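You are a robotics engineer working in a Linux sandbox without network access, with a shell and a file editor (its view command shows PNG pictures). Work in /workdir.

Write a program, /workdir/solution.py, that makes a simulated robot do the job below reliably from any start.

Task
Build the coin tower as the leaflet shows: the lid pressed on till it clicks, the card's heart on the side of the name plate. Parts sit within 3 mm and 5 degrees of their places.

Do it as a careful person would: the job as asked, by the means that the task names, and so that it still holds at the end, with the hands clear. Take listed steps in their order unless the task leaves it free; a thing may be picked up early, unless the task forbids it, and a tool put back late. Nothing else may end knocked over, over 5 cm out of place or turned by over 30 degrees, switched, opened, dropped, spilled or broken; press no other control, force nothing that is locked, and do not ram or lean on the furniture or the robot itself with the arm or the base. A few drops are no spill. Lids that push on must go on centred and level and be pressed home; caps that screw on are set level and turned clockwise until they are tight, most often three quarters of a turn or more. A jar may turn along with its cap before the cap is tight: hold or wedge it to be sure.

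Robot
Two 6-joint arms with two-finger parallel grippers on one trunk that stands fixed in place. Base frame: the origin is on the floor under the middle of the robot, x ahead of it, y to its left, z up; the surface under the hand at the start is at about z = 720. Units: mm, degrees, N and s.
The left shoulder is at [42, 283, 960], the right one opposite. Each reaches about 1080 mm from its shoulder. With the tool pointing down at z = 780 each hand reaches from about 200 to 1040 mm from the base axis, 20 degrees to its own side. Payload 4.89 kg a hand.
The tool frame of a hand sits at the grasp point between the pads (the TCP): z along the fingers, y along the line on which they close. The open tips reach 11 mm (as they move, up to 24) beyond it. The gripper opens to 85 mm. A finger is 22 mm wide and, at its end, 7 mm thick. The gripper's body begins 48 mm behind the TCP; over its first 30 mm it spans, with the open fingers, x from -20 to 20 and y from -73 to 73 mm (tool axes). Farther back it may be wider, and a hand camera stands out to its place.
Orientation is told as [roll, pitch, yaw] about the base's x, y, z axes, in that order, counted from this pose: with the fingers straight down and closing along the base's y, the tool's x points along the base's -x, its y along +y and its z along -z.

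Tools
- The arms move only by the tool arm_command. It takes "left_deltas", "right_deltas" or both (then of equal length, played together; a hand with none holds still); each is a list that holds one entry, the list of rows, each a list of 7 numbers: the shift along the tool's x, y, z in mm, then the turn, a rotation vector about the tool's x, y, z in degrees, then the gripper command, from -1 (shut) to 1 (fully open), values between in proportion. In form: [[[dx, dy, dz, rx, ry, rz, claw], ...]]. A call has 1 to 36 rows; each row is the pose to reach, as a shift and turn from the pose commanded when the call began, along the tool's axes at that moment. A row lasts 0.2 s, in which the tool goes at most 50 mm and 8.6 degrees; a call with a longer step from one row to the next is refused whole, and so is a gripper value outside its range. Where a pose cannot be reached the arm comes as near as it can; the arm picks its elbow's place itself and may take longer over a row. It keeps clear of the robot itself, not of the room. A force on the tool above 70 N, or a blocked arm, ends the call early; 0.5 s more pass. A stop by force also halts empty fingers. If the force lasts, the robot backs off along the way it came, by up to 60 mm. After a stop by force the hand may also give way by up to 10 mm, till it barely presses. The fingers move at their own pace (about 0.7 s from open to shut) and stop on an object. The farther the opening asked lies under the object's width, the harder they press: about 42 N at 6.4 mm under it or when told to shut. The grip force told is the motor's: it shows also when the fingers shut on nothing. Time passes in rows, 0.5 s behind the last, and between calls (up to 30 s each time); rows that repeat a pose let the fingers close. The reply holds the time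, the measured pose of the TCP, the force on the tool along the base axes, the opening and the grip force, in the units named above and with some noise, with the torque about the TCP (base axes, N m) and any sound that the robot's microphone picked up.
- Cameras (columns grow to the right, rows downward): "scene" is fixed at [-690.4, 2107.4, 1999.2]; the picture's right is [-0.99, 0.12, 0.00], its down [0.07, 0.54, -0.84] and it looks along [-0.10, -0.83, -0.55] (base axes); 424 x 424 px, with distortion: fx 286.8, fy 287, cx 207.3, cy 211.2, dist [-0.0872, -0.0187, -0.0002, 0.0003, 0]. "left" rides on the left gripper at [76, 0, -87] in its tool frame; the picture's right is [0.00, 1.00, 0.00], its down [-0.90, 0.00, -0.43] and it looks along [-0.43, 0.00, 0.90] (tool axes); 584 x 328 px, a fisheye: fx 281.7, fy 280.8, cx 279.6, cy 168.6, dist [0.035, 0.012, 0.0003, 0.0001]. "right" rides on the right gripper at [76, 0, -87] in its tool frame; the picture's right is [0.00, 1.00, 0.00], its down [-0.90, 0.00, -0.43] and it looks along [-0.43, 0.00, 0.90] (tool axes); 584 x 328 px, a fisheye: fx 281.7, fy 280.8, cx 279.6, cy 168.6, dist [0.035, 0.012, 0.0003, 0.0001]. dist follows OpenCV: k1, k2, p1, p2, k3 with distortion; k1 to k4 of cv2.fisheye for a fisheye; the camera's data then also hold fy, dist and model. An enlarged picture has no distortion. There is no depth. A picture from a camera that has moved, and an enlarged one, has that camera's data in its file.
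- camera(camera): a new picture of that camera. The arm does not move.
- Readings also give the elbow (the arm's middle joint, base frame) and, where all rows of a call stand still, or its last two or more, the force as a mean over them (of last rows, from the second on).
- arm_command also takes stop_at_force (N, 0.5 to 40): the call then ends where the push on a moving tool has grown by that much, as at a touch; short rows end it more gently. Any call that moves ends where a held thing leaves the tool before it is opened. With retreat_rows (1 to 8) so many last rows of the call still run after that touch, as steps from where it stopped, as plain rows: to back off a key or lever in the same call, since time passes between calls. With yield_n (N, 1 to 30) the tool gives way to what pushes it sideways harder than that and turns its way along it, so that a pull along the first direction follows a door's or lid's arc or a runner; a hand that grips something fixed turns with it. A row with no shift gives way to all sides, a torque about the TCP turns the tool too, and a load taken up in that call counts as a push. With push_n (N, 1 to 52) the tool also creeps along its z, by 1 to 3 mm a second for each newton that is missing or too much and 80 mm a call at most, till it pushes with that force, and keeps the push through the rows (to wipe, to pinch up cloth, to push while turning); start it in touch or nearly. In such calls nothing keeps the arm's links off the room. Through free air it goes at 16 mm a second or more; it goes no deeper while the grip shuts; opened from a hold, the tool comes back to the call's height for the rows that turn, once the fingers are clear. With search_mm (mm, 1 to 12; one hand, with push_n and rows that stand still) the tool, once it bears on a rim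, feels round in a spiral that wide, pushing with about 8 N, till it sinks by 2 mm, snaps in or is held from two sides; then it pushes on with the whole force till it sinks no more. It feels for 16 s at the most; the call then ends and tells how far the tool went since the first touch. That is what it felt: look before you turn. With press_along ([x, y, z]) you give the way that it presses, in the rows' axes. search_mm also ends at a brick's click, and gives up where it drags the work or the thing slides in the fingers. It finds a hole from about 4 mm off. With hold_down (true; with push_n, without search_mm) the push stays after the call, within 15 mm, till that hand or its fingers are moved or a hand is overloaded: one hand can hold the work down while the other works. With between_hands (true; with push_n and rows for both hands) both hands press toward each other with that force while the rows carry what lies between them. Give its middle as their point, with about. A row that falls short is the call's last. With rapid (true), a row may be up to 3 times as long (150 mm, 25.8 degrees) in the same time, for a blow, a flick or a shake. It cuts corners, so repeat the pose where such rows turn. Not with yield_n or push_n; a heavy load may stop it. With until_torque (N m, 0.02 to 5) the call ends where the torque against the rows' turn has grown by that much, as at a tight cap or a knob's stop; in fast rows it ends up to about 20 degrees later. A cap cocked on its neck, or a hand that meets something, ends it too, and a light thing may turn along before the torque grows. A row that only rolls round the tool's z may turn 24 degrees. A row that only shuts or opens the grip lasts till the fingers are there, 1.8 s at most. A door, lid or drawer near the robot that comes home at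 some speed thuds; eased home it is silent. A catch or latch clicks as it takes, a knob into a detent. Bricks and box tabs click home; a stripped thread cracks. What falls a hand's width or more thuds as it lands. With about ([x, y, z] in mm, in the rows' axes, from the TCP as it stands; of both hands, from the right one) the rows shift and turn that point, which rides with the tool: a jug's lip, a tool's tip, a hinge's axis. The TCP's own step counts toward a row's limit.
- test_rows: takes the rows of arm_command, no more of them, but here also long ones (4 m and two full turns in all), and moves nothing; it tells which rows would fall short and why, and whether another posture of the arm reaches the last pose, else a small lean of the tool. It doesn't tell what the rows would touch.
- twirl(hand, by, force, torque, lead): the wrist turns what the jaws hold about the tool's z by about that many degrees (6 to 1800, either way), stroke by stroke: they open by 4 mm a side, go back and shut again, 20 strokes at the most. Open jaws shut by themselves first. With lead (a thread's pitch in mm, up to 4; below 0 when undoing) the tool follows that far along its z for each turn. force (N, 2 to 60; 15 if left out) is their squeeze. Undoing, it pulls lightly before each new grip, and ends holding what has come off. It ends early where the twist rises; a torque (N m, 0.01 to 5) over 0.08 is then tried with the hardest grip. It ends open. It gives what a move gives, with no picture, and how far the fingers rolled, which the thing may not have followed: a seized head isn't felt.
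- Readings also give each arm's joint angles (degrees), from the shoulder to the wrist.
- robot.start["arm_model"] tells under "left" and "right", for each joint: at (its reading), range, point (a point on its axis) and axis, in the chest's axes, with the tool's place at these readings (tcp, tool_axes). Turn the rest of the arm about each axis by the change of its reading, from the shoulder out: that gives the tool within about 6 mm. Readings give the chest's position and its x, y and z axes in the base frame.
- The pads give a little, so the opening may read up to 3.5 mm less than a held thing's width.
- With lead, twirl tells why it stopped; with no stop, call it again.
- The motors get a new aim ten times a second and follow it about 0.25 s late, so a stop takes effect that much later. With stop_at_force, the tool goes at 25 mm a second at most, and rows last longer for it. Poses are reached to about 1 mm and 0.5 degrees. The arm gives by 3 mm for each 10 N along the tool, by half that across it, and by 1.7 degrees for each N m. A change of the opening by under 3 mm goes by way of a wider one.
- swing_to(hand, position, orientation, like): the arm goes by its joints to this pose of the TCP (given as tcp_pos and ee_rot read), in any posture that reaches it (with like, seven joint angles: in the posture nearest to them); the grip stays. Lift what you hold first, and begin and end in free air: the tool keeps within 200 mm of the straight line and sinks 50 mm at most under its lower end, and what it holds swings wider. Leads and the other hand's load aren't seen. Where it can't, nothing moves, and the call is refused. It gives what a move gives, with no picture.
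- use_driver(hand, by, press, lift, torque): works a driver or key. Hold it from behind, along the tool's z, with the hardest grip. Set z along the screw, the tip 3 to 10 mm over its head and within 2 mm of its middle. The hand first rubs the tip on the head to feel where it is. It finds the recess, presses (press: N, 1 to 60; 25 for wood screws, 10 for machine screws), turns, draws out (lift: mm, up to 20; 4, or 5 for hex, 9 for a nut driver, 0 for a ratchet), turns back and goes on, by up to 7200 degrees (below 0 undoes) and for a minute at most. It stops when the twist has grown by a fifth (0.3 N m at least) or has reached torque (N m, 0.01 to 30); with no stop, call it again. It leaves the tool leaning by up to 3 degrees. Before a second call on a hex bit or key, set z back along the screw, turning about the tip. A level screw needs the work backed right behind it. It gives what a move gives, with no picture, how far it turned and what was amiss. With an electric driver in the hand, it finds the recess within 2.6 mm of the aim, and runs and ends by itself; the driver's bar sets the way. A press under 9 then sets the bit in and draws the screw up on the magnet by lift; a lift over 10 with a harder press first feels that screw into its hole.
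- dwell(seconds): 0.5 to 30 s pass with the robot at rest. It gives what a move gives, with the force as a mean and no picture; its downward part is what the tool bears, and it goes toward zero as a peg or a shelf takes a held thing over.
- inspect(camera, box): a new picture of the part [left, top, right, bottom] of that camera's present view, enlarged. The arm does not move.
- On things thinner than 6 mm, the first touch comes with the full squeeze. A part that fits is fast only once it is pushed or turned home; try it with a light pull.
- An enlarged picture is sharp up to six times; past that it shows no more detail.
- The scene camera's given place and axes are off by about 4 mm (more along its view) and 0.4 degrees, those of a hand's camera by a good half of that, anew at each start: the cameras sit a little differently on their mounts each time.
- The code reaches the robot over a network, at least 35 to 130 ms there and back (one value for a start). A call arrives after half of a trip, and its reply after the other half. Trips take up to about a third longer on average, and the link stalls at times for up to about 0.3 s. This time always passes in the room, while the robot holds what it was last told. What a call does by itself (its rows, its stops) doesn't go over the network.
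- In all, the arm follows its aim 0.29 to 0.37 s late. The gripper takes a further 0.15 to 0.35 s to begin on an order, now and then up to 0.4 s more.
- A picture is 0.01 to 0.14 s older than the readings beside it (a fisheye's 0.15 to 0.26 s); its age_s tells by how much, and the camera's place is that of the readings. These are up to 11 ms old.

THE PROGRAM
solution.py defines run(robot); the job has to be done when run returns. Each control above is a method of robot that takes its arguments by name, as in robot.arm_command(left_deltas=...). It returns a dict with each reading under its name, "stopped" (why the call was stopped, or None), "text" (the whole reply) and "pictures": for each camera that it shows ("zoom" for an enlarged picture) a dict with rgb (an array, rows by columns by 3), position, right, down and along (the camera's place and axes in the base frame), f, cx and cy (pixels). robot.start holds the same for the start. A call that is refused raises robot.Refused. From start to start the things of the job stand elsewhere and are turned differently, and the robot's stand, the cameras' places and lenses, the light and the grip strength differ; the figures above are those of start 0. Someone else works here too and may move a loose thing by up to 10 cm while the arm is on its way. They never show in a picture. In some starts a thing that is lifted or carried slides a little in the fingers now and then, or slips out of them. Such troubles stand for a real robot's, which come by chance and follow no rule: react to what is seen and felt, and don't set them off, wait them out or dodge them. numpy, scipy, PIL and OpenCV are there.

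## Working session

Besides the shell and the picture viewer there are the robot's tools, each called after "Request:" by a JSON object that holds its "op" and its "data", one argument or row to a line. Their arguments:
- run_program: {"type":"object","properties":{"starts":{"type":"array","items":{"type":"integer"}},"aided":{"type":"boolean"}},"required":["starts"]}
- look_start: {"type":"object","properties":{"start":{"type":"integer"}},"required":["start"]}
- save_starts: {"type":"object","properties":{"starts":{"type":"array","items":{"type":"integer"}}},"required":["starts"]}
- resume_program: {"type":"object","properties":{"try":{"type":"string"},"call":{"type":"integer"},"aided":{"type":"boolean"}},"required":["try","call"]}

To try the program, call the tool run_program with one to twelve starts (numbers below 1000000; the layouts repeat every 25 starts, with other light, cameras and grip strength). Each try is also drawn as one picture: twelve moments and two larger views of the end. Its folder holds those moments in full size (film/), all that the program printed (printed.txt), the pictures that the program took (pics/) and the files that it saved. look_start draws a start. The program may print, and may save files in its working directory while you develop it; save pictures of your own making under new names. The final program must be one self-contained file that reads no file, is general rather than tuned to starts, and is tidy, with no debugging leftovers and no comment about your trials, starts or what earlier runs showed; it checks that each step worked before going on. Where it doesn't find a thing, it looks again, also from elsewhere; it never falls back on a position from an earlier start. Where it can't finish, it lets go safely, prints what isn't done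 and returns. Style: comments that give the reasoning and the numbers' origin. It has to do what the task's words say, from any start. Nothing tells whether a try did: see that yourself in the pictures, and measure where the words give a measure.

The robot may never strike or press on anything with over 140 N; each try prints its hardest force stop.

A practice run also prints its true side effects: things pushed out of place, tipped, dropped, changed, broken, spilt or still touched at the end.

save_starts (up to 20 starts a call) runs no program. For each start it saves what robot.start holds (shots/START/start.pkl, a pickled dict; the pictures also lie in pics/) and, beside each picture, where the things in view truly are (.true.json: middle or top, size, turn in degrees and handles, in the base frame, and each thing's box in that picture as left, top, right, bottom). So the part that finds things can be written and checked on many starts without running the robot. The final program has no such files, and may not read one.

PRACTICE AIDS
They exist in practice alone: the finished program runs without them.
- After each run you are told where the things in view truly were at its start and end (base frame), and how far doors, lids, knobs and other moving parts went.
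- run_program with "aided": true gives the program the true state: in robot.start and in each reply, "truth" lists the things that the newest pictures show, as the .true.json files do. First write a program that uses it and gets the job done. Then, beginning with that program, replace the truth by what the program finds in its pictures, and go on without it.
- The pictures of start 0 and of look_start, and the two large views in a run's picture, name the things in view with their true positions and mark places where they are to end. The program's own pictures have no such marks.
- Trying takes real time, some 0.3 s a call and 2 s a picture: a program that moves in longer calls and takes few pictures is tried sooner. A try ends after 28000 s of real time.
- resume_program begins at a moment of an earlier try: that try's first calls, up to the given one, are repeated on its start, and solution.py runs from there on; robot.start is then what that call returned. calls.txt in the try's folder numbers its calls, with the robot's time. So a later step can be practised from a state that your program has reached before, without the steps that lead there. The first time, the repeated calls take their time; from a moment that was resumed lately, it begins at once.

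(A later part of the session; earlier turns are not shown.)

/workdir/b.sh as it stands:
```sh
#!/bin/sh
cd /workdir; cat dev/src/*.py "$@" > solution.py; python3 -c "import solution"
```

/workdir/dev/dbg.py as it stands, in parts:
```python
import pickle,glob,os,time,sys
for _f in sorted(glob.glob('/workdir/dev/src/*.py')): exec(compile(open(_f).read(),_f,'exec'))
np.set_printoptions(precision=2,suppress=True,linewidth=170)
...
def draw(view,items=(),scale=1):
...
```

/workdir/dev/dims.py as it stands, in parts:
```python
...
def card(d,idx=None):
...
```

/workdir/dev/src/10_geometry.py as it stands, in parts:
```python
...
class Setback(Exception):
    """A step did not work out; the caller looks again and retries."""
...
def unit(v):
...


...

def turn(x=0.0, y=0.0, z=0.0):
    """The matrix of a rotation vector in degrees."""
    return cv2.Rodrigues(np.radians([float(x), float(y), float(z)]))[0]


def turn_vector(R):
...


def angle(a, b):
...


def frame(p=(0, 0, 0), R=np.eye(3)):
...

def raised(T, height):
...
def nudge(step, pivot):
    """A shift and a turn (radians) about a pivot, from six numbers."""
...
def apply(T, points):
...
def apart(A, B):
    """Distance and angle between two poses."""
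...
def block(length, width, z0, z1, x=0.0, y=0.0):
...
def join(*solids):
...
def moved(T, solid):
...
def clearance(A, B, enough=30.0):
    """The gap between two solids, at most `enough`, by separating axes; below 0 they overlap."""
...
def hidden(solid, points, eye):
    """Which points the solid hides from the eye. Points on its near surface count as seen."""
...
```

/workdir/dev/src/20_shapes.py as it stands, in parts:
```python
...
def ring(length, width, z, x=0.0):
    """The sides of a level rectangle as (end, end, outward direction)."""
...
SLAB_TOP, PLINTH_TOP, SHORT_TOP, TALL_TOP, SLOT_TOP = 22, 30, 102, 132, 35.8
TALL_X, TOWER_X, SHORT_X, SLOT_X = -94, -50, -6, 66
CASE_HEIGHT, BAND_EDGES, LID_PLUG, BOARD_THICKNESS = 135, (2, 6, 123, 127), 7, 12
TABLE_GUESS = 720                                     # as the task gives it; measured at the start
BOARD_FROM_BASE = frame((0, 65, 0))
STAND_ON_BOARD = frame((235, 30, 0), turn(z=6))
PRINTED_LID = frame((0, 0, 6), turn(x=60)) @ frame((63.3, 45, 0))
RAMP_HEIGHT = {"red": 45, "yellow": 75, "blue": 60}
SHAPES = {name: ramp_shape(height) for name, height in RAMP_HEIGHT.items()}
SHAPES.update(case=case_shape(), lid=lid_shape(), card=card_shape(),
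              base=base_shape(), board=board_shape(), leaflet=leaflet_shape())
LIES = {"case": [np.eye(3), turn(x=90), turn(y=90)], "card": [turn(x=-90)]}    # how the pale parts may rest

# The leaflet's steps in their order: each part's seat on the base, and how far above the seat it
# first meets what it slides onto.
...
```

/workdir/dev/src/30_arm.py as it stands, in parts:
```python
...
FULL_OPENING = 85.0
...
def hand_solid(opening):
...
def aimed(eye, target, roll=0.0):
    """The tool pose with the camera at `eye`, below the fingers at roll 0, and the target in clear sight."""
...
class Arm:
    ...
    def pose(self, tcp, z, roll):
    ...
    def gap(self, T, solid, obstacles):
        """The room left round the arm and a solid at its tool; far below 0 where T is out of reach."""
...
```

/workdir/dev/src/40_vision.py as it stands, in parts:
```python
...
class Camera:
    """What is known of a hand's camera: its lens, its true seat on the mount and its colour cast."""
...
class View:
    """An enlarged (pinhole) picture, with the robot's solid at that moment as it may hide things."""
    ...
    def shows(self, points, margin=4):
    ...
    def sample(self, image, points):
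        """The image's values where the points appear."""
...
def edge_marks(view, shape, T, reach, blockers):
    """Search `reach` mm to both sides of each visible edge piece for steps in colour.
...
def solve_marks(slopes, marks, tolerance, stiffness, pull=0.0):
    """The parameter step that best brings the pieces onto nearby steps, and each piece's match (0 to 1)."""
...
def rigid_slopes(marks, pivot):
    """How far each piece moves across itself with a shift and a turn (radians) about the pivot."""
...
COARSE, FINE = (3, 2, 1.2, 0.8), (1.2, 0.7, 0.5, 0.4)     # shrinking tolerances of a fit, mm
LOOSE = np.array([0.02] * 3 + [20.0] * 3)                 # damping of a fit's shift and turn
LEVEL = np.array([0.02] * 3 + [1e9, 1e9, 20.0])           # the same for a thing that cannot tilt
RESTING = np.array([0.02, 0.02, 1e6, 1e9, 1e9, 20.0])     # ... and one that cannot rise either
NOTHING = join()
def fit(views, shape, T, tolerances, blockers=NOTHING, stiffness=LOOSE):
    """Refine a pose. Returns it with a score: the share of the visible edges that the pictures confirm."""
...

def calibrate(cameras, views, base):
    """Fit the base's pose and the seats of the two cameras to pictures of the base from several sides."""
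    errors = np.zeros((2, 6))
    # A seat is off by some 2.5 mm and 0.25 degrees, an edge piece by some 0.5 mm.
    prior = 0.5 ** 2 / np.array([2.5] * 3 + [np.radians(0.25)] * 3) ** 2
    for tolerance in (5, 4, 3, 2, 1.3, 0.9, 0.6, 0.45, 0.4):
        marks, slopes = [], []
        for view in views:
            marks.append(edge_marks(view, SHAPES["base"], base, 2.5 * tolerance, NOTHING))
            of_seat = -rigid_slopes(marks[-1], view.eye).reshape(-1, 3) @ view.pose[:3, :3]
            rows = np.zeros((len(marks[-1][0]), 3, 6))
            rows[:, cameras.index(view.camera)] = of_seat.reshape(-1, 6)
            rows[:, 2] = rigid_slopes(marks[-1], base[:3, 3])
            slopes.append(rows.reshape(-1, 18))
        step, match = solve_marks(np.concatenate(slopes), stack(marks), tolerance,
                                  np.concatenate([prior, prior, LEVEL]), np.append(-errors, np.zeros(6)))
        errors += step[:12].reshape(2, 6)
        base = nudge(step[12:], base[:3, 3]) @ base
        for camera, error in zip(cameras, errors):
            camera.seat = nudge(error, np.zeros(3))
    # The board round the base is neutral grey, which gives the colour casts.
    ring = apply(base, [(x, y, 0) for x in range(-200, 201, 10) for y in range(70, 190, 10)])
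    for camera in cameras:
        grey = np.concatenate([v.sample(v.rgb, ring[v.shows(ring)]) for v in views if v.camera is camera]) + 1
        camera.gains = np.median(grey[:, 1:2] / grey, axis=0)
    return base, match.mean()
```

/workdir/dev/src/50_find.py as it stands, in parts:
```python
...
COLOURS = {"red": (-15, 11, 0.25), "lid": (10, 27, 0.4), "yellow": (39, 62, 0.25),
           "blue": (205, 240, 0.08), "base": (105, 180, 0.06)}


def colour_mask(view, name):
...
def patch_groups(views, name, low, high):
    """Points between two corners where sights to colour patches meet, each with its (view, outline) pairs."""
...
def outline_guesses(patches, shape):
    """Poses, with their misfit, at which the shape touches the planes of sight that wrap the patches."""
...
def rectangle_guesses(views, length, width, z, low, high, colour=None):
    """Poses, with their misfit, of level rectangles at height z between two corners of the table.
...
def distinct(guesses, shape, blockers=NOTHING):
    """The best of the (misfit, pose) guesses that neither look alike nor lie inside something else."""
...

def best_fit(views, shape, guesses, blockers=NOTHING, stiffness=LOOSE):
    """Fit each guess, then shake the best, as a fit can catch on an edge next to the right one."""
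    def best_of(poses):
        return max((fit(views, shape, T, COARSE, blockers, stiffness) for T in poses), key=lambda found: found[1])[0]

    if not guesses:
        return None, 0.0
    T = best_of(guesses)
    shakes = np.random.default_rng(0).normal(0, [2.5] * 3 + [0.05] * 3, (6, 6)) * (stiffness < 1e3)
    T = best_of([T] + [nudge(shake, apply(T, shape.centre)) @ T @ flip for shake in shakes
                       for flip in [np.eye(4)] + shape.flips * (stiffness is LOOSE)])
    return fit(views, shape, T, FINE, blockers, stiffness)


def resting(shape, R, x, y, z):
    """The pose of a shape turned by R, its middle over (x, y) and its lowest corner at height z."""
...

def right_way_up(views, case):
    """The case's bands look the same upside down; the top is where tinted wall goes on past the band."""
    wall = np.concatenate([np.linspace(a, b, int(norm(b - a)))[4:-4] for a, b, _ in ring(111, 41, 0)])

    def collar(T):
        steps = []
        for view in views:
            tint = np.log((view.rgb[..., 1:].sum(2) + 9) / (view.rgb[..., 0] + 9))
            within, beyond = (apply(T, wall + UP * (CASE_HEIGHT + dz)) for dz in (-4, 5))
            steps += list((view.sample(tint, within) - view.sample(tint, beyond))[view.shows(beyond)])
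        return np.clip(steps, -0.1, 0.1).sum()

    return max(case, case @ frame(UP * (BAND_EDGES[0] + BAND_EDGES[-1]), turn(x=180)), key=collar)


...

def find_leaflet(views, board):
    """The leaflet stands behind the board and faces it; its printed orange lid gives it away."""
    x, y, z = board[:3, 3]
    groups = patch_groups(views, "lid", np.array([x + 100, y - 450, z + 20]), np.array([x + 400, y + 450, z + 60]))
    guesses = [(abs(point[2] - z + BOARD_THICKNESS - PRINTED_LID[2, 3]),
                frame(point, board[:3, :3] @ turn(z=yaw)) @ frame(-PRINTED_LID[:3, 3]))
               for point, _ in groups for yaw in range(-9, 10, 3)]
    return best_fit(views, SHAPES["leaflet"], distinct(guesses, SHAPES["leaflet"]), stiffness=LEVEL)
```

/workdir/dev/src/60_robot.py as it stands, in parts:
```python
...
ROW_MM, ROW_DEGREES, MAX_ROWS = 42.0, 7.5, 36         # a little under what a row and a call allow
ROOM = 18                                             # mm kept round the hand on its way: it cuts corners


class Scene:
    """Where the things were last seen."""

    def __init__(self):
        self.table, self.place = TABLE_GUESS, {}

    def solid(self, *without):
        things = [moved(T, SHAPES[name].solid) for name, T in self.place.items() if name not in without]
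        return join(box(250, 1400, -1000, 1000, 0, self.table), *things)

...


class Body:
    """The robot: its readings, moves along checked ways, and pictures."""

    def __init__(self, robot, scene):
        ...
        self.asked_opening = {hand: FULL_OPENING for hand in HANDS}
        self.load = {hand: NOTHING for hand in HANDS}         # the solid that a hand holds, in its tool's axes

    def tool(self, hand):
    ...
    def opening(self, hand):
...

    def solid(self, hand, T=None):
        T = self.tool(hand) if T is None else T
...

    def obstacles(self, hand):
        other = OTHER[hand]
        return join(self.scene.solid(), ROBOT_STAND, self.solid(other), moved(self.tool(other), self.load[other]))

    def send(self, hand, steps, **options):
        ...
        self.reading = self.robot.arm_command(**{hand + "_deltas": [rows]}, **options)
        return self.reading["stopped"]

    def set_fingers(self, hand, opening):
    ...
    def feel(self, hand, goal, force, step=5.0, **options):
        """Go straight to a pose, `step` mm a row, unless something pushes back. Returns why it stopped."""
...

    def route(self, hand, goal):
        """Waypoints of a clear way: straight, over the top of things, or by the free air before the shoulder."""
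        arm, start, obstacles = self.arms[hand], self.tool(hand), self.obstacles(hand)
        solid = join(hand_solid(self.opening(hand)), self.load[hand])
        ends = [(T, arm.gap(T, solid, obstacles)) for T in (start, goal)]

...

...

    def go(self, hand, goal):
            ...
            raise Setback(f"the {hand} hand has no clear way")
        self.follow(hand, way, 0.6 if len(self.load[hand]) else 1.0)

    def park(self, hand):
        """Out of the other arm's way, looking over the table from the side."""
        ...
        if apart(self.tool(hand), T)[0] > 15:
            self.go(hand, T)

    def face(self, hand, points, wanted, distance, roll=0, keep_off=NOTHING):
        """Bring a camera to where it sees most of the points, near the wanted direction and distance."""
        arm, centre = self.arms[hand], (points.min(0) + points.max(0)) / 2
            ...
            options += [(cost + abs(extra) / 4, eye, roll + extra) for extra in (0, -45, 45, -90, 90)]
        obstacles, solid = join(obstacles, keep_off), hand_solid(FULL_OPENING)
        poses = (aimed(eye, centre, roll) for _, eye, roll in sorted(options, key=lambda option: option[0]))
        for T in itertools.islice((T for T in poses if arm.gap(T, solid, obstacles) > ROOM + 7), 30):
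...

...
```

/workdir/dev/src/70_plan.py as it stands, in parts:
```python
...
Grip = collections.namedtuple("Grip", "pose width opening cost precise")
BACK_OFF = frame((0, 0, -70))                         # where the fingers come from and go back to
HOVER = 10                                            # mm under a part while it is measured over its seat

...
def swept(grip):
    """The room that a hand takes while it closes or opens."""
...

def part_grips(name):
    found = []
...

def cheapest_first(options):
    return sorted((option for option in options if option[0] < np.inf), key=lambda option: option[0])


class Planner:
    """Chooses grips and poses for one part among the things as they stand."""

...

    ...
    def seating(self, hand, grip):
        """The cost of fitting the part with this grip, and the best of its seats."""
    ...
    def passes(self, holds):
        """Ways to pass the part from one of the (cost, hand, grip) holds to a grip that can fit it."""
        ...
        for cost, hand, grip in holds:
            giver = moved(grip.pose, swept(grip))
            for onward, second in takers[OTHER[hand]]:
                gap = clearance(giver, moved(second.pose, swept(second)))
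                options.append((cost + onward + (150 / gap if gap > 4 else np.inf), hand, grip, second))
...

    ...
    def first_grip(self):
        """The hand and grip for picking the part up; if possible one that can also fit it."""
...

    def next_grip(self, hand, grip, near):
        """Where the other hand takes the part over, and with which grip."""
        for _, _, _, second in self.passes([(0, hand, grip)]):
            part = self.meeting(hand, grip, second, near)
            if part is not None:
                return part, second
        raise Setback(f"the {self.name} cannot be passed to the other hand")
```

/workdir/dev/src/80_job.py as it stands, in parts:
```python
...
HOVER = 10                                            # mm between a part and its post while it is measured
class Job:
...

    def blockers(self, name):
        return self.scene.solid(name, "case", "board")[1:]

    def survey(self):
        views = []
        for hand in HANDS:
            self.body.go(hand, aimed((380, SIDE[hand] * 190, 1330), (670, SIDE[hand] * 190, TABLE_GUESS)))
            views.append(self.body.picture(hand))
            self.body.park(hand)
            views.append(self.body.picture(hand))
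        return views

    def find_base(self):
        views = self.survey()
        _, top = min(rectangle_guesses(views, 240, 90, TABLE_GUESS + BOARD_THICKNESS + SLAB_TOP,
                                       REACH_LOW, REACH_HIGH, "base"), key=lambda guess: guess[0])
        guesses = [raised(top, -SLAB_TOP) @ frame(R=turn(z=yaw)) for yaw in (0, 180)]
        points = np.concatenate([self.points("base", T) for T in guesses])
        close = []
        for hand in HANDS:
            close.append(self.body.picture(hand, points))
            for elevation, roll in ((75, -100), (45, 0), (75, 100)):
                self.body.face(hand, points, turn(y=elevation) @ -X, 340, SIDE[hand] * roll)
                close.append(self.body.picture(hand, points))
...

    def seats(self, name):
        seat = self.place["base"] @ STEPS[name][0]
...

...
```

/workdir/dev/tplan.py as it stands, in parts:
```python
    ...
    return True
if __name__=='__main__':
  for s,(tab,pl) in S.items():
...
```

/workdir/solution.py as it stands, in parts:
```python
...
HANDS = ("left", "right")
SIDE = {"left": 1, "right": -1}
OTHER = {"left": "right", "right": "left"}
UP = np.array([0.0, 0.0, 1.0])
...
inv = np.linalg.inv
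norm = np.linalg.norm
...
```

```bash
cd /workdir && cat > dev/ed.py <<'E'
import glob
def sub(tag,old,new,count=1):
    p=glob.glob(f'/workdir/dev/src/{tag}*.py')[0]; s=open(p).read()
    assert s.count(old)>=1 and (count!=1 or s.count(old)==1),(tag,old[:60],s.count(old))
    open(p,'w').write(s.replace(old,new))
def cut(tag,start,end,new):
    """replace from start up to (not including) end; end None = to the file's end"""
    p=glob.glob(f'/workdir/dev/src/{tag}*.py')[0]; s=open(p).read()
    assert s.count(start)==1,(tag,start,s.count(start))
    i=s.index(start); j=len(s) if end is None else s.index(end,i+1)
    open(p,'w').write(s[:i]+new+s[j:])
E
python3 - <<'E'
import sys; sys.path.insert(0,'dev')
from ed import *
cut('20',"# The leaflet's steps in their order",None,'''# The leaflet's steps in their order: what each part goes onto, its seat there, and how far above
# that seat the two first meet.
Step = collections.namedtuple("Step", "onto seat entry")
STEPS = {"red": Step("base", frame((TALL_X, 0, PLINTH_TOP)), TALL_TOP - PLINTH_TOP),
         "yellow": Step("base", frame((SHORT_X, 0, PLINTH_TOP), turn(z=180)), SHORT_TOP - PLINTH_TOP),
         "blue": Step("base", frame((TALL_X, 0, RED_TOP)), TALL_TOP - RED_TOP),
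         "case": Step("base", frame((TOWER_X, 0, SLAB_TOP)), RED_TOP + RAMP_HEIGHT["blue"] - SLAB_TOP),
         "lid": Step("case", frame((0, 0, CASE_HEIGHT - LID_PLUG)), LID_PLUG),
         "card": Step("base", frame((SLOT_X, 0, SLAB_TOP)), SLOT_TOP - SLAB_TOP)}


''')
sub('20','''RAMP_HEIGHT = {"red": 45, "yellow": 75, "blue": 60}
''','''RAMP_HEIGHT = {"red": 45, "yellow": 75, "blue": 60}
RED_TOP = PLINTH_TOP + RAMP_HEIGHT["red"]
''')
# find
sub('50','def best_fit(views, shape, guesses, blockers=NOTHING, stiffness=LOOSE):','def best_fit(views, shape, guesses, blockers=NOTHING, stiffness=LOOSE, flips=()):')
sub('50','''    T = best_of([T] + [nudge(shake, apply(T, shape.centre)) @ T @ flip for shake in shakes
                       for flip in [np.eye(4)] + shape.flips * (stiffness is LOOSE)])''','''    T = best_of([T] + [nudge(shake, apply(T, shape.centre)) @ T @ flip
                       for shake in shakes for flip in (np.eye(4), *flips)])''')
cut('50','def right_way_up(','def find_leaflet','''def collar_sign(views, case):
    """The case's bands look the same upside down; at the top, tinted wall goes on past the band."""
    wall = np.concatenate([np.linspace(a, b, int(norm(b - a)))[4:-4] for a, b, _ in ring(111, 41, 0)])
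    within, beyond = (apply(case, wall + UP * (CASE_HEIGHT + dz)) for dz in (-4, 5))
    steps = []
    for view in views:
        tint = np.log((view.rgb[..., 1:].sum(2) + 9) / (view.rgb[..., 0] + 9))
        steps += list((view.sample(tint, within) - view.sample(tint, beyond))[view.shows(beyond)])
    return np.clip(steps, -0.1, 0.1).sum()


def heart_sign(views, card):
    """1 if the heart's place is far redder than the paper beside it, -1 if it is not, 0 if it is out of sight."""
    heart, paper = (apply(card, list(itertools.product(xs, [-2], range(28, 43, 3)))) for xs in ((-6, 0, 6), (-30, 30)))

    def redness(view, points):
        red, green, _ = view.sample(view.rgb, points).T + 1
        return np.median(red / green)

    return max((1 if redness(view, heart) > 1.4 * redness(view, paper) else -1 for view in views
                if angle(view.eye - heart[0], -card[:3, 1]) < 80 and view.shows(heart).all()), default=0)


def right_way_round(views, name, T):
    """Choose among the poses that the edges cannot tell apart."""
    if name == "case":
        flip = frame(UP * (BAND_EDGES[0] + BAND_EDGES[-1]), turn(x=180))
        return max(T, T @ flip, key=lambda case: collar_sign(views, case))
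    if name == "card":
        return max(T, *(T @ flip for flip in SHAPES[name].flips), key=lambda card: heart_sign(views, card))
    return T


def find(views, name, low, high, hints, blockers):
    """Search the space between two corners, the lower one on the table, for a part. Returns pose and score."""
    shape, table = SHAPES[name], low[2]
    guesses = []
    if name in COLOURS:
        for _, patches in patch_groups(views, name, low, high):
            guesses += outline_guesses(patches, shape)
    else:
        for R, z in itertools.product(LIES[name], (table, table + BOARD_THICKNESS)):
            length, width, height = np.ptp(shape.hull @ R.T, axis=0)
            guesses += [(misfit, T @ resting(shape, R, 0, 0, -height))
                        for misfit, T in rectangle_guesses(views, length, width, z + height, low, high)]
    T, score = best_fit(views, shape, [*hints, *distinct(guesses, shape, blockers)], blockers, flips=shape.flips)
    return (right_way_round(views, name, T) if score else None), score


def base_guesses(views, table):
    """The green slab's top where it stands on the board, either way round."""
    tops = rectangle_guesses(views, 240, 90, table + BOARD_THICKNESS + SLAB_TOP, REACH_LOW, REACH_HIGH, "base")
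    _, top = min(tops, key=lambda guess: guess[0])
    return [raised(top, -SLAB_TOP) @ frame(R=turn(z=yaw)) for yaw in (0, 180)]


''')
sub('50','''           "blue": (205, 240, 0.08), "base": (105, 180, 0.06)}
''','''           "blue": (205, 240, 0.08), "base": (105, 180, 0.06)}
REACH_LOW, REACH_HIGH = (300, -600), (1020, 600)      # the part of the table that the hands reach
''')
# robot
cut('60','    def seats(self, name):','class Body','''    def blockers(self, name):
        """What may hide a thing; the case is clear and the board lies under everything."""
        return self.solid(name, "case", "board")[1:]

    def points(self, name):
        return apply(self.place[name], SHAPES[name].mid)

    def seats(self, name):
        """The poses in which a part is in its place; the case and the lid fit either way round."""
        seat = self.place[STEPS[name].onto] @ STEPS[name].seat
        return [seat] + [seat @ frame(R=turn(z=180))] * (name in ("case", "lid"))

    def seat_near(self, name, T):
        return min(self.seats(name), key=lambda seat: apart(seat, T)[1])

    def move_tower(self, member, T):
        """The base is loose: where one member of the tower has gone, the others have gone with it."""
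        change = T @ inv(self.place[member])
        for name in self.tower:
            self.place[name] = change @ self.place[name]


''')
sub('60','''    """Where the things were last seen."""

    def __init__(self):
        self.table, self.place = TABLE_GUESS, {}''','''    """Where the things were last seen, and which of them are built together."""

    def __init__(self):
        self.table, self.place, self.tower = TABLE_GUESS, {}, ["base"]''')
sub('60','''        self.load = {hand: NOTHING for hand in HANDS}         # the solid that a hand holds, in its tool's axes
''','''        self.holds = {}                               # for a hand that holds a part: its name and the grip
''')
sub('60','''    def solid(self, hand, T=None):''','''    def held_pose(self, hand):
        return self.tool(hand) @ inv(self.holds[hand][1].pose)

    def load(self, hand):
        """The solid that a hand holds, in its tool's axes."""
        if hand not in self.holds:
            return NOTHING
        name, grip = self.holds[hand]
        return moved(inv(grip.pose), SHAPES[name].solid)

    def solid(self, hand, T=None):''')
sub('60','self.load[other]','self.load(other)')
sub('60','self.load[hand])\n        ends','self.load(hand))\n        ends')
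sub('60','0.6 if len(self.load[hand]) else 1.0','0.6 if hand in self.holds else 1.0')
sub('60','''        return self.reading["stopped"]
''','''        stopped = self.reading["stopped"]
        for holder, (name, grip) in self.holds.items():
            if self.opening(holder) < grip.width - 5 or (holder == hand and "left the tool" in (stopped or "")):
                del self.holds[holder]
                raise Setback(f"the {name} slipped out of the fingers")
        return stopped
''')
sub('60','''            self.go(hand, T)

''','''            self.go(hand, T)
        self.set_fingers(hand, FULL_OPENING)

''')
cut('60','    def face(','        obstacles, solid = join(obstacles, keep_off)','''    def face(self, hand, points, wanted, distance, roll=None, keep_off=NOTHING):
        """Bring a camera to where it sees most of the points, near the wanted directions, distance and wrist roll."""
        arm, centre = self.arms[hand], (points.min(0) + points.max(0)) / 2
        roll = np.clip(arm.roll(self.tool(hand)), -120, 120) if roll is None else roll
        obstacles = self.obstacles(hand)
        options = []
        for azimuth, elevation, farther in itertools.product(range(0, 360, 15), range(15, 85, 10), (0, 100, 250)):
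            direction = turn(z=azimuth) @ turn(y=-elevation)[:, 0]
            eye = centre + (distance + farther) * direction
            cost = angle(direction, np.atleast_2d(wanted)).min() + farther / 5
            cost += 120 * hidden(obstacles, points[::len(points) // 30 + 1], eye).mean()
            surplus = arm.roll(aimed(eye, centre)) - roll
            options += [(cost + abs(extra) / 6, eye, surplus + extra) for extra in range(-135, 181, 45)]
''')
sub('60','''        poses = (aimed(eye, centre, roll) for _, eye, roll in sorted(options, key=lambda option: option[0]))''','''        poses = (aimed(eye, centre, spin) for _, eye, spin in cheapest_first(options))''')
# plan
cut('70','def cheapest_first','class Planner','')
sub('10','def turn(x=0.0','''def cheapest_first(options):
    """Tuples sorted by the cost that they begin with; the impossible ones are left out."""
    return sorted((option for option in options if option[0] < np.inf), key=lambda option: option[0])


def turn(x=0.0''')
cut('70','    def next_grip(',None,'''    def next_grip(self, hand, grip, near):
        """Where the other hand takes the part over, and with which grip."""
        for _, _, _, second in self.passes([(0, hand, grip)]):
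            part = self.meeting(hand, grip, second, near)
            if part is not None:
                return part, second
        raise Setback(f"the {self.name} cannot be passed to the other hand")

    def as_held(self, grip, pose):
        """The grip as it was measured. One that has slid far is no longer good for fitting the part."""
        precise = any(planned.precise and planned.width == grip.width and np.less(apart(planned.pose, pose), 10).all()
                      for planned in self.grips)
        return grip._replace(pose=pose, precise=precise)

    def resting_place(self, hand, grip, turns, near):
        """A free spot on the board or the table where this grip can put the part, in one of these stable turns."""
        shape, board = SHAPES[self.name], self.scene.place["board"]
        spots = [*apply(board, list(itertools.product(range(-240, 241, 40), (-70, 0, 70), [0]))),
                 *np.array(list(itertools.product(range(440, 801, 60), range(-480, 481, 60), [self.scene.table])))]
        footprint = block(1.5 * shape.radius + 50, 1.5 * shape.radius + 50, 2, 100)
        for spot in sorted(spots, key=lambda spot: norm(spot - near)):
            if clearance(moved(frame(spot), footprint), self.obstacles) > 0:
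                poses = [resting(shape, turn(z=yaw) @ R, *spot) for R in turns for yaw in range(0, 360, 45)]
                for _, T in cheapest_first((self.cost(hand, grip, T), T) for T in poses):
                    return T
        raise Setback(f"there is no place to put the {self.name} down")


''')
E
cat > dev/src/80_watch.py <<'E'
# --------------------------------------------------------------------------
# Keeping track of the things.
# --------------------------------------------------------------------------

SEEN, SURE = 0.36, 0.5            # a fit scores about 0.2 by chance, and from 0.5 up at a thing's true pose


class Watch:
    """Takes pictures and keeps the scene true to them."""

    def __init__(self, body):
        self.body, self.scene, self.place = body, body.scene, body.scene.place
        self.outlooks = itertools.cycle([(380, 190, 1330), (760, 120, 1200), (420, 360, 1130), (520, 30, 1250)])

    def survey(self, hands=HANDS):
        """Wide pictures of the table from above and from the side, each time from a new outlook."""
        views, outlook = [], next(self.outlooks)
        for hand in hands:
            eye, target = np.array([outlook, (670, 190, TABLE_GUESS)]) * (1, SIDE[hand], 1)
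            self.body.go(hand, aimed(eye, target))
            views.append(self.body.picture(hand))
            self.body.park(hand)
            views.append(self.body.picture(hand))
        return views

    def two_sides(self, hand, subjects, elevation, first=None, keep_off=NOTHING):
        """Close pictures of each set of points, from two directions that are nearly square to each other."""
        wanted = turn(z=-SIDE[hand] * 25) @ turn(y=elevation) @ -X if first is None else first
        views = []
        for _ in range(2):
            self.body.face(hand, subjects[0], wanted, 280, keep_off=keep_off)
            views += [self.body.picture(hand, points) for points in subjects]
            sight = unit((views[-1].eye - subjects[0].mean(0)) * (1, 1, 0)) + np.tan(np.radians(elevation)) * UP
            wanted = [turn(z=azimuth) @ sight for azimuth in (-105, 105)]
        return views

    def set_up(self):
        """Find the base, calibrate the cameras on it, then find the board and the leaflet."""
        wide = self.survey()
        guesses = base_guesses(wide, TABLE_GUESS)
        points = np.concatenate([apply(T, SHAPES["base"].mid) for T in guesses])
        views = list(wide)
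        for hand in HANDS:
            views.append(self.body.picture(hand, points))
            # Rolling the wrist tells an error of the camera's seat from an error of the base's pose.
            for elevation, roll in ((75, -100), (45, 0), (75, 100)):
                self.body.face(hand, points, turn(y=elevation) @ -X, 340, SIDE[hand] * roll)
                views.append(self.body.picture(hand, points))
            self.body.park(hand)
        cameras = list(self.body.cameras.values())
        base, score = calibrate(cameras, views, max(guesses, key=lambda T: calibrate(cameras, views, T)[1]))
        if score < SEEN:
            raise Setback("the base was not found")
        self.scene.table = base[2, 3] - BOARD_THICKNESS
        self.place["base"] = base
        self.place["board"], _ = best_fit(wide, SHAPES["board"], [base @ BOARD_FROM_BASE], stiffness=RESTING)
        leaflet, score = find_leaflet(wide, self.place["board"])
        if score < SEEN:
            raise Setback("the leaflet was not found")
        self.place["leaflet"] = leaflet
        self.search(wide, STEPS)

    def hints(self, name):
        """Poses worth trying first: where a part was last seen, its seat and, for the card, its stand."""
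        last = [self.place[name]] if name in self.place else []
        seat = self.scene.seats(name)[:1] if STEPS[name].onto in self.scene.tower else []
        return last + seat + [self.place["board"] @ STAND_ON_BOARD] * (name == "card")

    def search(self, views, names):
        """Look for things all over the table; what is not found is forgotten."""
        low, high = np.array([*REACH_LOW, self.scene.table]), np.array([*REACH_HIGH, self.scene.table + 210])
        for name in names:
            blockers = self.scene.blockers(name)
            if name == "base":
                guesses = [self.place[name], *base_guesses(views, self.scene.table)]
                self.scene.move_tower(name, best_fit(views, SHAPES[name], guesses, blockers, RESTING)[0])
                continue
            self.place[name], score = find(views, name, low, high, self.hints(name), blockers)
            if score < SEEN:
                del self.place[name]

    def take_stock(self):
        """Park the hands and check that the loose things are still where they were."""
        for hand in HANDS:
            self.body.park(hand)
        views = [self.body.picture(hand) for hand in HANDS]
        loose = ["base"] + [name for name in STEPS if name not in self.scene.tower]
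        lost = [name for name in loose if name not in self.place
                or fit(views, SHAPES[name], self.place[name], COARSE, self.scene.blockers(name))[1] < SEEN]
        if lost:
            self.search(self.survey(), lost)

    def locate(self, name):
        """Measure a loose part from close by. Returns the pictures."""
        if name not in self.place:
            raise Setback(f"the {name} is not in sight")
        centre = apply(self.place[name], SHAPES[name].centre)
        views = self.two_sides("left" if centre[1] > 0 else "right", [self.scene.points(name)], 50)
        low = np.array([*centre[:2] - 150, self.scene.table])
        self.place[name], score = find(views, name, low, centre + 150, self.hints(name), self.scene.blockers(name))
        if score < SURE:
            del self.place[name]
            raise Setback(f"the {name} is not where it was seen")
        return views

    def measure_held(self, hand, views):
        """The pose of a held part, which may have slid along the pads or turned between them."""
        name, grip = self.body.holds[hand]
        slides = np.random.default_rng(0).normal(0, [5, 0, 5, 0, 0.15, 0], (24, 6))
        guesses = [self.body.tool(hand) @ nudge(slide, (0, 0, 10)) @ inv(grip.pose) for slide in (np.zeros(6), *slides)]
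        T, score = best_fit(views, SHAPES[name], guesses, self.scene.blockers(name))
        if score < SEEN:
            raise Setback(f"the {name} is not seen in the fingers")
        return T

    def measure_tower(self, member, views, hiding=NOTHING):
        """Measure a member of the tower, which can only have slid and turned on the board. False if it is not there."""
        before = self.place[member]
        T, score = best_fit(views, SHAPES[member], [before], join(self.scene.blockers(member), hiding), LEVEL)
        if score > SEEN:
            self.scene.move_tower(member, raised(T, before[2, 3] - T[2, 3]))
        return score > SEEN

    def misfit(self, name, views):
        """How far (mm, degrees) a part that no hand holds is from its seat."""
        if not self.measure_tower(STEPS[name].onto, views):
            raise Setback("the tower is not where it was")
        T, score = best_fit(views, SHAPES[name], self.hints(name), self.scene.blockers(name))
        if score < SURE or (name == "card" and heart_sign(views, T) < 1):
            raise Setback(f"the {name} is not seen in its place")
        self.place[name] = T
        return apart(T, self.scene.seat_near(name, T))


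E
rm dev/src/80_job.py
cat > dev/src/90_job.py <<'E'
# --------------------------------------------------------------------------
# The job.
# --------------------------------------------------------------------------

TOUCH, PUSH = 6, 10               # N: well over the sensor's noise; enough to slide a part down a lead-in
LID_PUSHES = (20, 35, 50)         # N, tried in turn; push_n allows 52
ALLOWED = (2.5, 4.5)              # mm and degrees: the task's 3 and 5, less the error of measuring
ATTEMPTS = 7
# The fits leave about 0.4 mm of play and the arm misses its aim by as much, so a part that catches is
# tried again a little to each side.
SIDESTEPS = [(0, 0), (0, 0), (0.8, 0.8), (-0.8, -0.8), (0.8, -0.8), (-0.8, 0.8)]


class Job:
    def __init__(self, robot):
        self.scene = Scene()
        self.place = self.scene.place
        self.body = Body(robot, self.scene)
        self.watch = Watch(self.body)
        self.setbacks = (Setback, robot.Refused)
        self.lay = np.eye(3)                          # how the part in hand was turned when it was picked up

    def grasp(self, name, hand, grip, part, views):
        """Reach for a part, with a last look on the way, and close the fingers on it."""
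        body = self.body
        body.set_fingers(hand, grip.opening)
        body.go(hand, part @ grip.pose @ BACK_OFF)
        view = body.picture(hand, apply(part, SHAPES[name].mid))
        blockers = self.scene.blockers(name)
        part, _ = fit(views + [view], SHAPES[name], part, FINE, blockers)
        if confirmed(view, SHAPES[name], part, blockers) < SEEN:
            raise Setback(f"the {name} has moved")
        if body.feel(hand, part @ grip.pose, TOUCH):
            body.back_off(hand)
            raise Setback(f"the fingers met something on their way to the {name}")
        body.set_fingers(hand, 0)
        # The pads may give by 3.5 mm.
        if not max(grip.width - 4, 1) < body.opening(hand) < grip.width + 2:
            body.set_fingers(hand, grip.opening)
            body.back_off(hand)
            raise Setback(f"the fingers missed the {name}")
        body.holds[hand] = name, grip

    def let_go(self, hand):
        _, grip = self.body.holds.pop(hand)
        self.body.set_fingers(hand, grip.opening)
        self.body.back_off(hand)

    def pick(self, name, planner, views):
        body = self.body
        hand, grip = planner.first_grip()
        body.park(OTHER[hand])
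        self.grasp(name, hand, grip, self.place[name], views)
        self.lay = self.place.pop(name)[:3, :3]
        self.lift_clear(hand)
        return hand

    def lift_clear(self, hand):
        """Straight up, out of a stand or off a post, until the load is free all round."""
        body = self.body
        for height in range(0, 200, 10):
            T = raised(body.tool(hand), height)
            if clearance(moved(T, body.load(hand)), self.scene.solid()) > ROOM + 7:
                break
        if body.feel(hand, T, PUSH):
            raise Setback("the part catches as it is lifted")

    def measure_grip(self, hand, planner, part):
        name, grip = self.body.holds[hand]
        grip = planner.as_held(grip, inv(part) @ self.body.tool(hand))
        self.body.holds[hand] = name, grip
        return grip

    def hand_over(self, hand, planner):
        """Pass the part in free air to the other hand, which takes it the way it is to be fitted."""
        body, taker = self.body, OTHER[hand]
        name, grip = body.holds[hand]
        for _ in range(3):
            meeting, second = planner.next_grip(hand, grip, body.held_pose(hand)[:3, 3])
            body.park(taker)
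            body.go(hand, meeting @ grip.pose)
            points = apply(meeting, SHAPES[name].mid)
            views = self.watch.two_sides(taker, [points], 25, -meeting[:3, 1] if name == "card" else None)
            views.append(body.picture(hand, points))
            part = right_way_round(views, name, self.watch.measure_held(hand, views))
            grip = self.measure_grip(hand, planner, part)
            if np.less(apart(part, meeting), (25, 15)).all() and hands_gap(grip, second) > 3:
                self.grasp(name, taker, second, part, views)
                self.let_go(hand)
                body.park(hand)
                return taker
        raise Setback(f"the {name} keeps shifting in the fingers")

    def sight(self, hand, planner, keep_off):
        """Measure the held part and what it goes onto in the same pictures, so that camera errors cancel."""
        body, watch = self.body, self.watch
        name, _ = body.holds[hand]
        onto, mid = STEPS[name].onto, SHAPES[name].mid
        points = apply(body.held_pose(hand), np.concatenate([mid, mid[mid[:, 2] < 5] - 30 * UP]))
        views = watch.two_sides(OTHER[hand], [points, np.concatenate([points, self.scene.points(onto)])], 25,
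                                keep_off=keep_off)
        views.append(body.picture(hand, points))
        part = watch.measure_held(hand, views)
        grip = self.measure_grip(hand, planner, part)
        if not watch.measure_tower(onto, views, NOTHING if name == "case" else moved(part, SHAPES[name].solid)):
            watch.search(views, ["base"])
            raise Setback("the tower has been moved")
        if planner.seating(hand, grip)[0] == np.inf:
            raise Setback(f"the {name} has slid too far in the fingers")
        return self.scene.seat_near(name, part), grip

    def lower(self, hand, seat, grip):
        """Feel down towards the seat until the part bears on something. Returns how high it still is."""
        body = self.body
        while True:
            height = body.held_pose(hand)[2, 3] - seat[2, 3]
            # The last aim lies 5 mm under the seat: the arm gives by 3 mm before it pushes with 10 N.
            aim = max(height - 60, -5)
            if body.feel(hand, raised(seat, aim) @ grip.pose, PUSH, 2) or aim == -5:
                return body.held_pose(hand)[2, 3] - seat[2, 3]

    def press(self, hand):
        """Press the lid straight down, harder each time, until it clicks."""
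        body = self.body
        for force in LID_PUSHES:
            if not body.clicked:
                body.send(hand, [np.eye(4)] * 10, push_n=force, press_along=[float(v) for v in -body.tool(hand)[2, :3]])
        return body.clicked

    def insert(self, hand, planner):
        body = self.body
        name, grip = body.holds[hand]
        seat, height = planner.seating(hand, grip)[1], STEPS[name].entry + HOVER
        body.park(OTHER[hand])
        body.go(hand, raised(seat, height + 35) @ grip.pose)
        if body.feel(hand, raised(seat, height) @ grip.pose, TOUCH, 3):
            body.feel(hand, raised(body.tool(hand), HOVER), PUSH)
        body.clicked = False
        for x, y in SIDESTEPS:
            seat, grip = self.sight(hand, planner, body.solid(hand, seat @ grip.pose))
            far_off = np.greater(apart(body.held_pose(hand), raised(seat, height)), (6, 4)).any()
            aim = seat @ frame((x, y, 0))
            body.feel(hand, raised(aim, height) @ grip.pose, TOUCH, 2)
            if far_off:
                continue
            left = self.lower(hand, aim, grip)
            if left < ALLOWED[0] if name != "lid" else left < LID_PLUG - 1.5 and self.press(hand):
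                self.place[name] = seat
                return self.let_go(hand)
            height = min(left + 6, height)
            body.feel(hand, raised(body.tool(hand), 6), PUSH, 2)
        raise Setback(f"the {name} does not go in")

    def install(self, name):
        """One step of the leaflet, taken up from whatever state the last attempt left."""
        body, watch = self.body, self.watch
        if body.holds:
            hand, = body.holds
            planner = Planner(body, name)
        else:
            watch.take_stock()
            views = watch.locate(name)
            if apart(self.place[name], self.scene.seat_near(name, self.place[name]))[0] < 10:
                if np.less(watch.misfit(name, views), ALLOWED).all():
                    return
            planner = Planner(body, name)
            hand = self.pick(name, planner, views)
        if planner.seating(hand, body.holds[hand][1])[0] == np.inf:
            hand = self.hand_over(hand, planner)
        self.insert(hand, planner)
        points = self.scene.points(name)
        both = np.concatenate([points, self.scene.points(STEPS[name].onto)])
        views = [body.picture(OTHER[hand], points), body.picture(OTHER[hand], both)]
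        sight = views[0].eye - points.mean(0)
        body.face(hand, points, [turn(z=azimuth) @ sight + 100 * UP for azimuth in (-105, 105)], 300)
        views += [body.picture(hand, points), body.picture(hand, both)]
        mm, degrees = watch.misfit(name, views)
        if mm > ALLOWED[0] or degrees > ALLOWED[1]:
            raise Setback(f"the {name} sits {mm:.1f} mm and {degrees:.1f} degrees off its place")

    def put_down(self, hand):
        body = self.body
        name, grip = body.holds[hand]
        body.park(OTHER[hand])
        T = Planner(body, name).resting_place(hand, grip, [self.lay, np.eye(3)], body.held_pose(hand)[:3, 3])
        body.go(hand, raised(T, 40) @ grip.pose)
        self.lower(hand, T, grip)
        self.place[name] = T
        self.let_go(hand)

    def recover(self, keep_hold):
        """Get clear after a setback. A held part is lifted free, and put down unless it is to be tried again."""
        if len(self.body.holds) == 2:
            self.let_go(next(iter(self.body.holds)))
        for hand in list(self.body.holds):
            self.lift_clear(hand)
            if not keep_hold:
                self.put_down(hand)

    def persist(self, action, *arguments):
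        """Try something until it works, ATTEMPTS times at the most."""
        for attempt in range(ATTEMPTS):
            try:
                self.recover(keep_hold=attempt % 3 > 0)
                action(*arguments)
                return True
            except self.setbacks as why:
                print(f"Setback: {why}.")
        return False

    def build(self):
        if self.persist(self.watch.set_up):
            for name in STEPS:
                if not self.persist(self.install, name):
                    break
                self.scene.tower.append(name)
        for hand in HANDS:
            self.persist(self.body.park, hand)
        return [name for name in STEPS if name not in self.scene.tower]


def run(robot):
    missing = Job(robot).build()
    print(f"Not done: {', '.join(missing)} not fitted." if missing else "The coin tower is built.")
E
python3 - <<'E'
import sys; sys.path.insert(0,'/workdir/dev')
from ed import *
sub('40','def calibrate(','''def confirmed(view, shape, T, blockers):
    """The share of the visible edges that one picture shows within about a millimetre of the pose."""
    marks = edge_marks(view, shape, T, 2.5, blockers)
    if len(marks[0]) < 12:
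        return 1.0                                    # too little is in sight to speak against it
    return solve_marks(rigid_slopes(marks, T[:3, 3]), marks, 0.8, 100 * LOOSE)[1].mean()


def calibrate(''')
sub('60','''        self.holds = {}  ''','''        self.clicked = False
        self.holds = {}  ''')
sub('60','''        stopped = self.reading["stopped"]
''','''        stopped = self.reading["stopped"]
        self.clicked |= "click" in self.reading["text"]
''')
sub('60','''    def route(self''','''    def back_off(self, hand):
        self.feel(hand, self.tool(hand) @ BACK_OFF, 10)

    def route(self''')
sub('70','''BACK_OFF = frame((0, 0, -70))                         # where the fingers come from and go back to
''','')
sub('60','''it cuts corners
''','''it cuts corners
BACK_OFF = frame((0, 0, -70))                         # where the fingers come from and go back to
''')
sub('70','''def part_grips(''','''def hands_gap(first, second):
    return clearance(*(moved(grip.pose, swept(grip)) for grip in (first, second)))


def part_grips(''')
sub('70','''            giver = moved(grip.pose, swept(grip))
''','')
sub('70','clearance(giver, moved(second.pose, swept(second)))','hands_gap(grip, second)')
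E
cat > dev/hooks.py <<'E'

import pickle,time,sys,traceback
np.set_printoptions(precision=1,suppress=True,linewidth=200)
LOGF=[]; TRACE=[]; VIEWS=[]; DEPTH=[0]; JOB=[]; BRIEF=[]
def log(*a):
    if not LOGF: LOGF.append(open('log.txt','w'))
    t=JOB[0].body.reading['t'] if JOB else 0
    LOGF[0].write(f'{t:.0f} '+' '.join(str(x) for x in a)+'\n'); LOGF[0].flush()
def vec(v): return '['+' '.join(f'{x:.1f}' for x in v)+']'
def show(T): return 'None' if T is None else vec(T[:3,3])+vec(turn_vector(T))
def caller(k=2): return sys._getframe(k).f_code.co_name
def dump():
    j=JOB[0]
    pickle.dump(dict(views=VIEWS,trace=TRACE,cams={h:(c.seat,c.gains) for h,c in j.body.cameras.items()},table=j.scene.table,place=j.place),open('trace.pkl','wb'))
def _wrap_fit(fname):
    f=globals()[fname]
    def g(views,what,*a,**k):
        DEPTH[0]+=1; t0=time.process_time()
        try: r=f(views,what,*a,**k)
        finally: DEPTH[0]-=1
        if not DEPTH[0]:
            name=what if isinstance(what,str) else [n for n,s in SHAPES.items() if s is what][0]
            ns=[v.n for v in views] if isinstance(views,list) else [views.n]
            if fname=='confirmed': log(f'#{len(TRACE)} confirmed',name,ns,f'{r:.2f}'); res=(a[0],r)
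            else:
                g0=a[0] if fname=='fit' else (a[0] if fname=='best_fit' else a[2] or [None])[0]; res=r
                log(f'#{len(TRACE)} {caller()}:{fname}',name,f'v{ns[0]}-{ns[-1]}',f'{r[1]:.2f}',show(r[0]) if fname=='find' else '','d',show(inv(g0)@r[0]) if g0 is not None and r[0] is not None else '',f'{time.process_time()-t0:.0f}s')
                if name=='case' and r[0] is not None and fname!='fit': log('   collar',vec([collar_sign(views,T) for T in (r[0],r[0]@frame(UP*129,turn(x=180)))]))
            TRACE.append(dict(f=fname,name=name,views=ns,a=a,k=k,r=res,place=dict(JOB[0].place),by=caller()))
        return r
    globals()[fname]=g
for _n in ('fit','best_fit','find','confirmed'): _wrap_fit(_n)
_picture=Body.picture
def picture(self,hand,points=None):
    v=_picture(self,hand,points); v.n=len(VIEWS); VIEWS.append({**{k:x for k,x in v.__dict__.items() if k not in('rgb','camera')},'hand':hand}); return v
Body.picture=picture
_send=Body.send
def send(self,hand,steps,**o):
    try: return _send(self,hand,steps,**o)
    finally:
        r=self.reading; who=caller(); who2=caller(3)
        odd=[l for l in r['text'].split('\n') if any(w in l for w in ('sound','heard','click','thud','short'))]
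        if who!='follow' or r['stopped'] or odd:
            rel=''
            if hand in self.holds and who2 in('lower','insert','press'):
                P=self.held_pose(hand); rel='rel'+show(inv(self.scene.seat_near(self.holds[hand][0],P))@P)
            log(f'  {who2}:{who}',hand[0],rel,f'w{self.opening(hand):.1f}','F'+vec(self.force(hand)),(r['stopped'] or '').split(';')[0].replace('the force on the tool changed by as much as was asked','FORCE').replace('stopped in ',''),*odd)
Body.send=send
def _wrap_m(cls,name,f=None):
    m=getattr(cls,name)
    def g(self,*a,**k):
        try: r=m(self,*a,**k)
        except Setback as e:
            if name in('install','set_up','recover'): log('SETBACK',e,' < '.join(x.name for x in traceback.extract_tb(e.__traceback__)[::-1] if x.name!='g'))
            raise
        finally:
            if name=='install': dump()
        if f: f(self,r,*a)
        return r
    setattr(cls,name,g)
def _g(g): return f'w{g.width} {show(g.pose)} {"P" if g.precise else "-"}'
_wrap_m(Job,'install',lambda s,r,n:log('DONE',n)); _wrap_m(Watch,'set_up',lambda s,r:log('base',show(s.place['base']),[show(c.seat) for c in s.body.cameras.values()])); _wrap_m(Job,'recover')
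_wrap_m(Planner,'first_grip',lambda s,r:log('PLAN',s.name,r[0],_g(r[1])))
_wrap_m(Planner,'next_grip',lambda s,r,*a:(log('PASS',show(r[0]),_g(r[1])),BRIEF.append('pass')))
_wrap_m(Job,'lower',lambda s,r,*a:BRIEF.append(f'{r:.1f}'))
_wrap_m(Watch,'misfit',lambda s,r,n,*a:(log('MISFIT',n,vec(r)),BRIEF.append(n+vec(r))))
_init=Job.__init__
def init(self,robot): _init(self,robot); JOB.append(self)
Job.__init__=init
_run=run
def run(robot):
    try: _run(robot)
    finally: dump(); print(' '.join(BRIEF),f'cpu {time.process_time():.0f}')
E
cat > dev/rp.py <<'E'
from dbg import *
class Run:
    def __init__(s,name):
        s.dir=glob.glob(f'/workdir/runs/*{name}')[-1] if not os.path.isdir(f'/workdir/runs/{name}') else f'/workdir/runs/{name}'
        s.d=pickle.load(open(s.dir+'/trace.pkl','rb')); s.tr=s.d['trace']; s.files=sorted(glob.glob(s.dir+'/pics/*_zoom.png'),key=lambda f:int(os.path.basename(f).split('_')[0])); s.cams={}
        for h,(seat,g) in s.d['cams'].items(): c=s.cams[h]=Camera(None); c.seat,c.gains=seat,g
    def view(s,n):
        v=View.__new__(View); v.__dict__.update(s.d['views'][n]); v.camera=s.cams[v.hand]
        f=s.dir+f'/v{n}.png'
        v.rgb=cv2.GaussianBlur(cv2.imread(f if os.path.exists(f) else s.files[n])[...,::-1].astype(np.float32),(0,0),.7); return v
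    def views(s,k): return [s.view(n) for n in s.tr[k]['views']]
    def redo(s,k):
        e=s.tr[k]; V=s.views(k); return globals()[e['f']](V[0] if e['f']=='confirmed' else V,e['name'] if e['f']=='find' else SHAPES[e['name']],*e['a'],**e['k'])
def upright(v,im):
    u=v.pose[:3,:3].T@UP; k=int(round(np.degrees(np.arctan2(u[0],-u[1]))/90))%4
    return np.ascontiguousarray(np.rot90(im,k))
def pics(V,items=(),size=390,cols=4,out='/tmp/o.png'):
    ims=[]
    for i,v in enumerate(V):
        im=upright(v,draw(v,items[i] if items and isinstance(items[0],list) else items)); sc=size/max(im.shape[:2]); im=cv2.resize(im,None,fx=sc,fy=sc,interpolation=cv2.INTER_AREA)
        c=np.zeros((size,size,3),np.uint8); c[:im.shape[0],:im.shape[1]]=im[:size,:size]; cv2.putText(c,f'{v.n}{v.hand[0]}',(3,14),0,.5,(0,255,255),1,cv2.LINE_AA); ims.append(c)
    cols=min(cols,len(ims))
    while len(ims)%cols: ims.append(ims[0]*0)
    cv2.imwrite(out,np.vstack([np.hstack(ims[i:i+cols]) for i in range(0,len(ims),cols)]))
if __name__=='__main__':
    # rp.py RUN  k[,k..] (trace entries drawn on the first one's views)  |  v3,4,5
    r=Run(sys.argv[1]); a=sys.argv[2]; size=int(sys.argv[3]) if len(sys.argv)>3 else 390; cols=int(sys.argv[4]) if len(sys.argv)>4 else 4
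    if a[0]=='v': pics([r.view(int(n)) for n in a[1:].split(',')],(),size,cols)
    else:
        ks=[int(k) for k in a.split(',')]; pics(r.views(ks[0]),[(SHAPES[r.tr[k]['name']],r.tr[k]['r'][0]) for k in ks if r.tr[k]['r'][0] is not None],size,cols)
E
./b.sh dev/hooks.py && cat > dev/t.py <<'E'
from dbg import *
import types
S,start=pickle.load(open('dev/scenes.pkl','rb'))
sc=Scene(); b=Body(types.SimpleNamespace(start=start),sc)
for h in HANDS:
    a=b.arms[h]; print([round(a.roll(aimed((450,50,1000),(600,0,750),r))) for r in (-100,-40,0,40,100)])
    for o in [(380, 190, 1330), (760, 120, 1200), (420, 360, 1130), (520, 30, 1250),(600,540,1220)]:
        eye,t=np.array([o,(670,190,720)])*(1,SIDE[h],1); T=aimed(eye,t); print(o,round(a.roll(T)),a.gap(T,hand_solid(85),b.obstacles(h)[:3]))
E
python3 dev/t.py
```

```text
[99, 42, 10, -22, -78]
(380, 190, 1330) 14 30.0
(760, 120, 1200) 153 30.0
(420, 360, 1130) -43 30.0
(520, 30, 1250) 70 30.0
(600, 540, 1220) -105 30.0
[29, -21, -53, -88, -148]
(380, 190, 1330) -14 30.0
(760, 120, 1200) -153 30.0
(420, 360, 1130) 43 30.0
(520, 30, 1250) -70 30.0
(600, 540, 1220) 105 30.0
```

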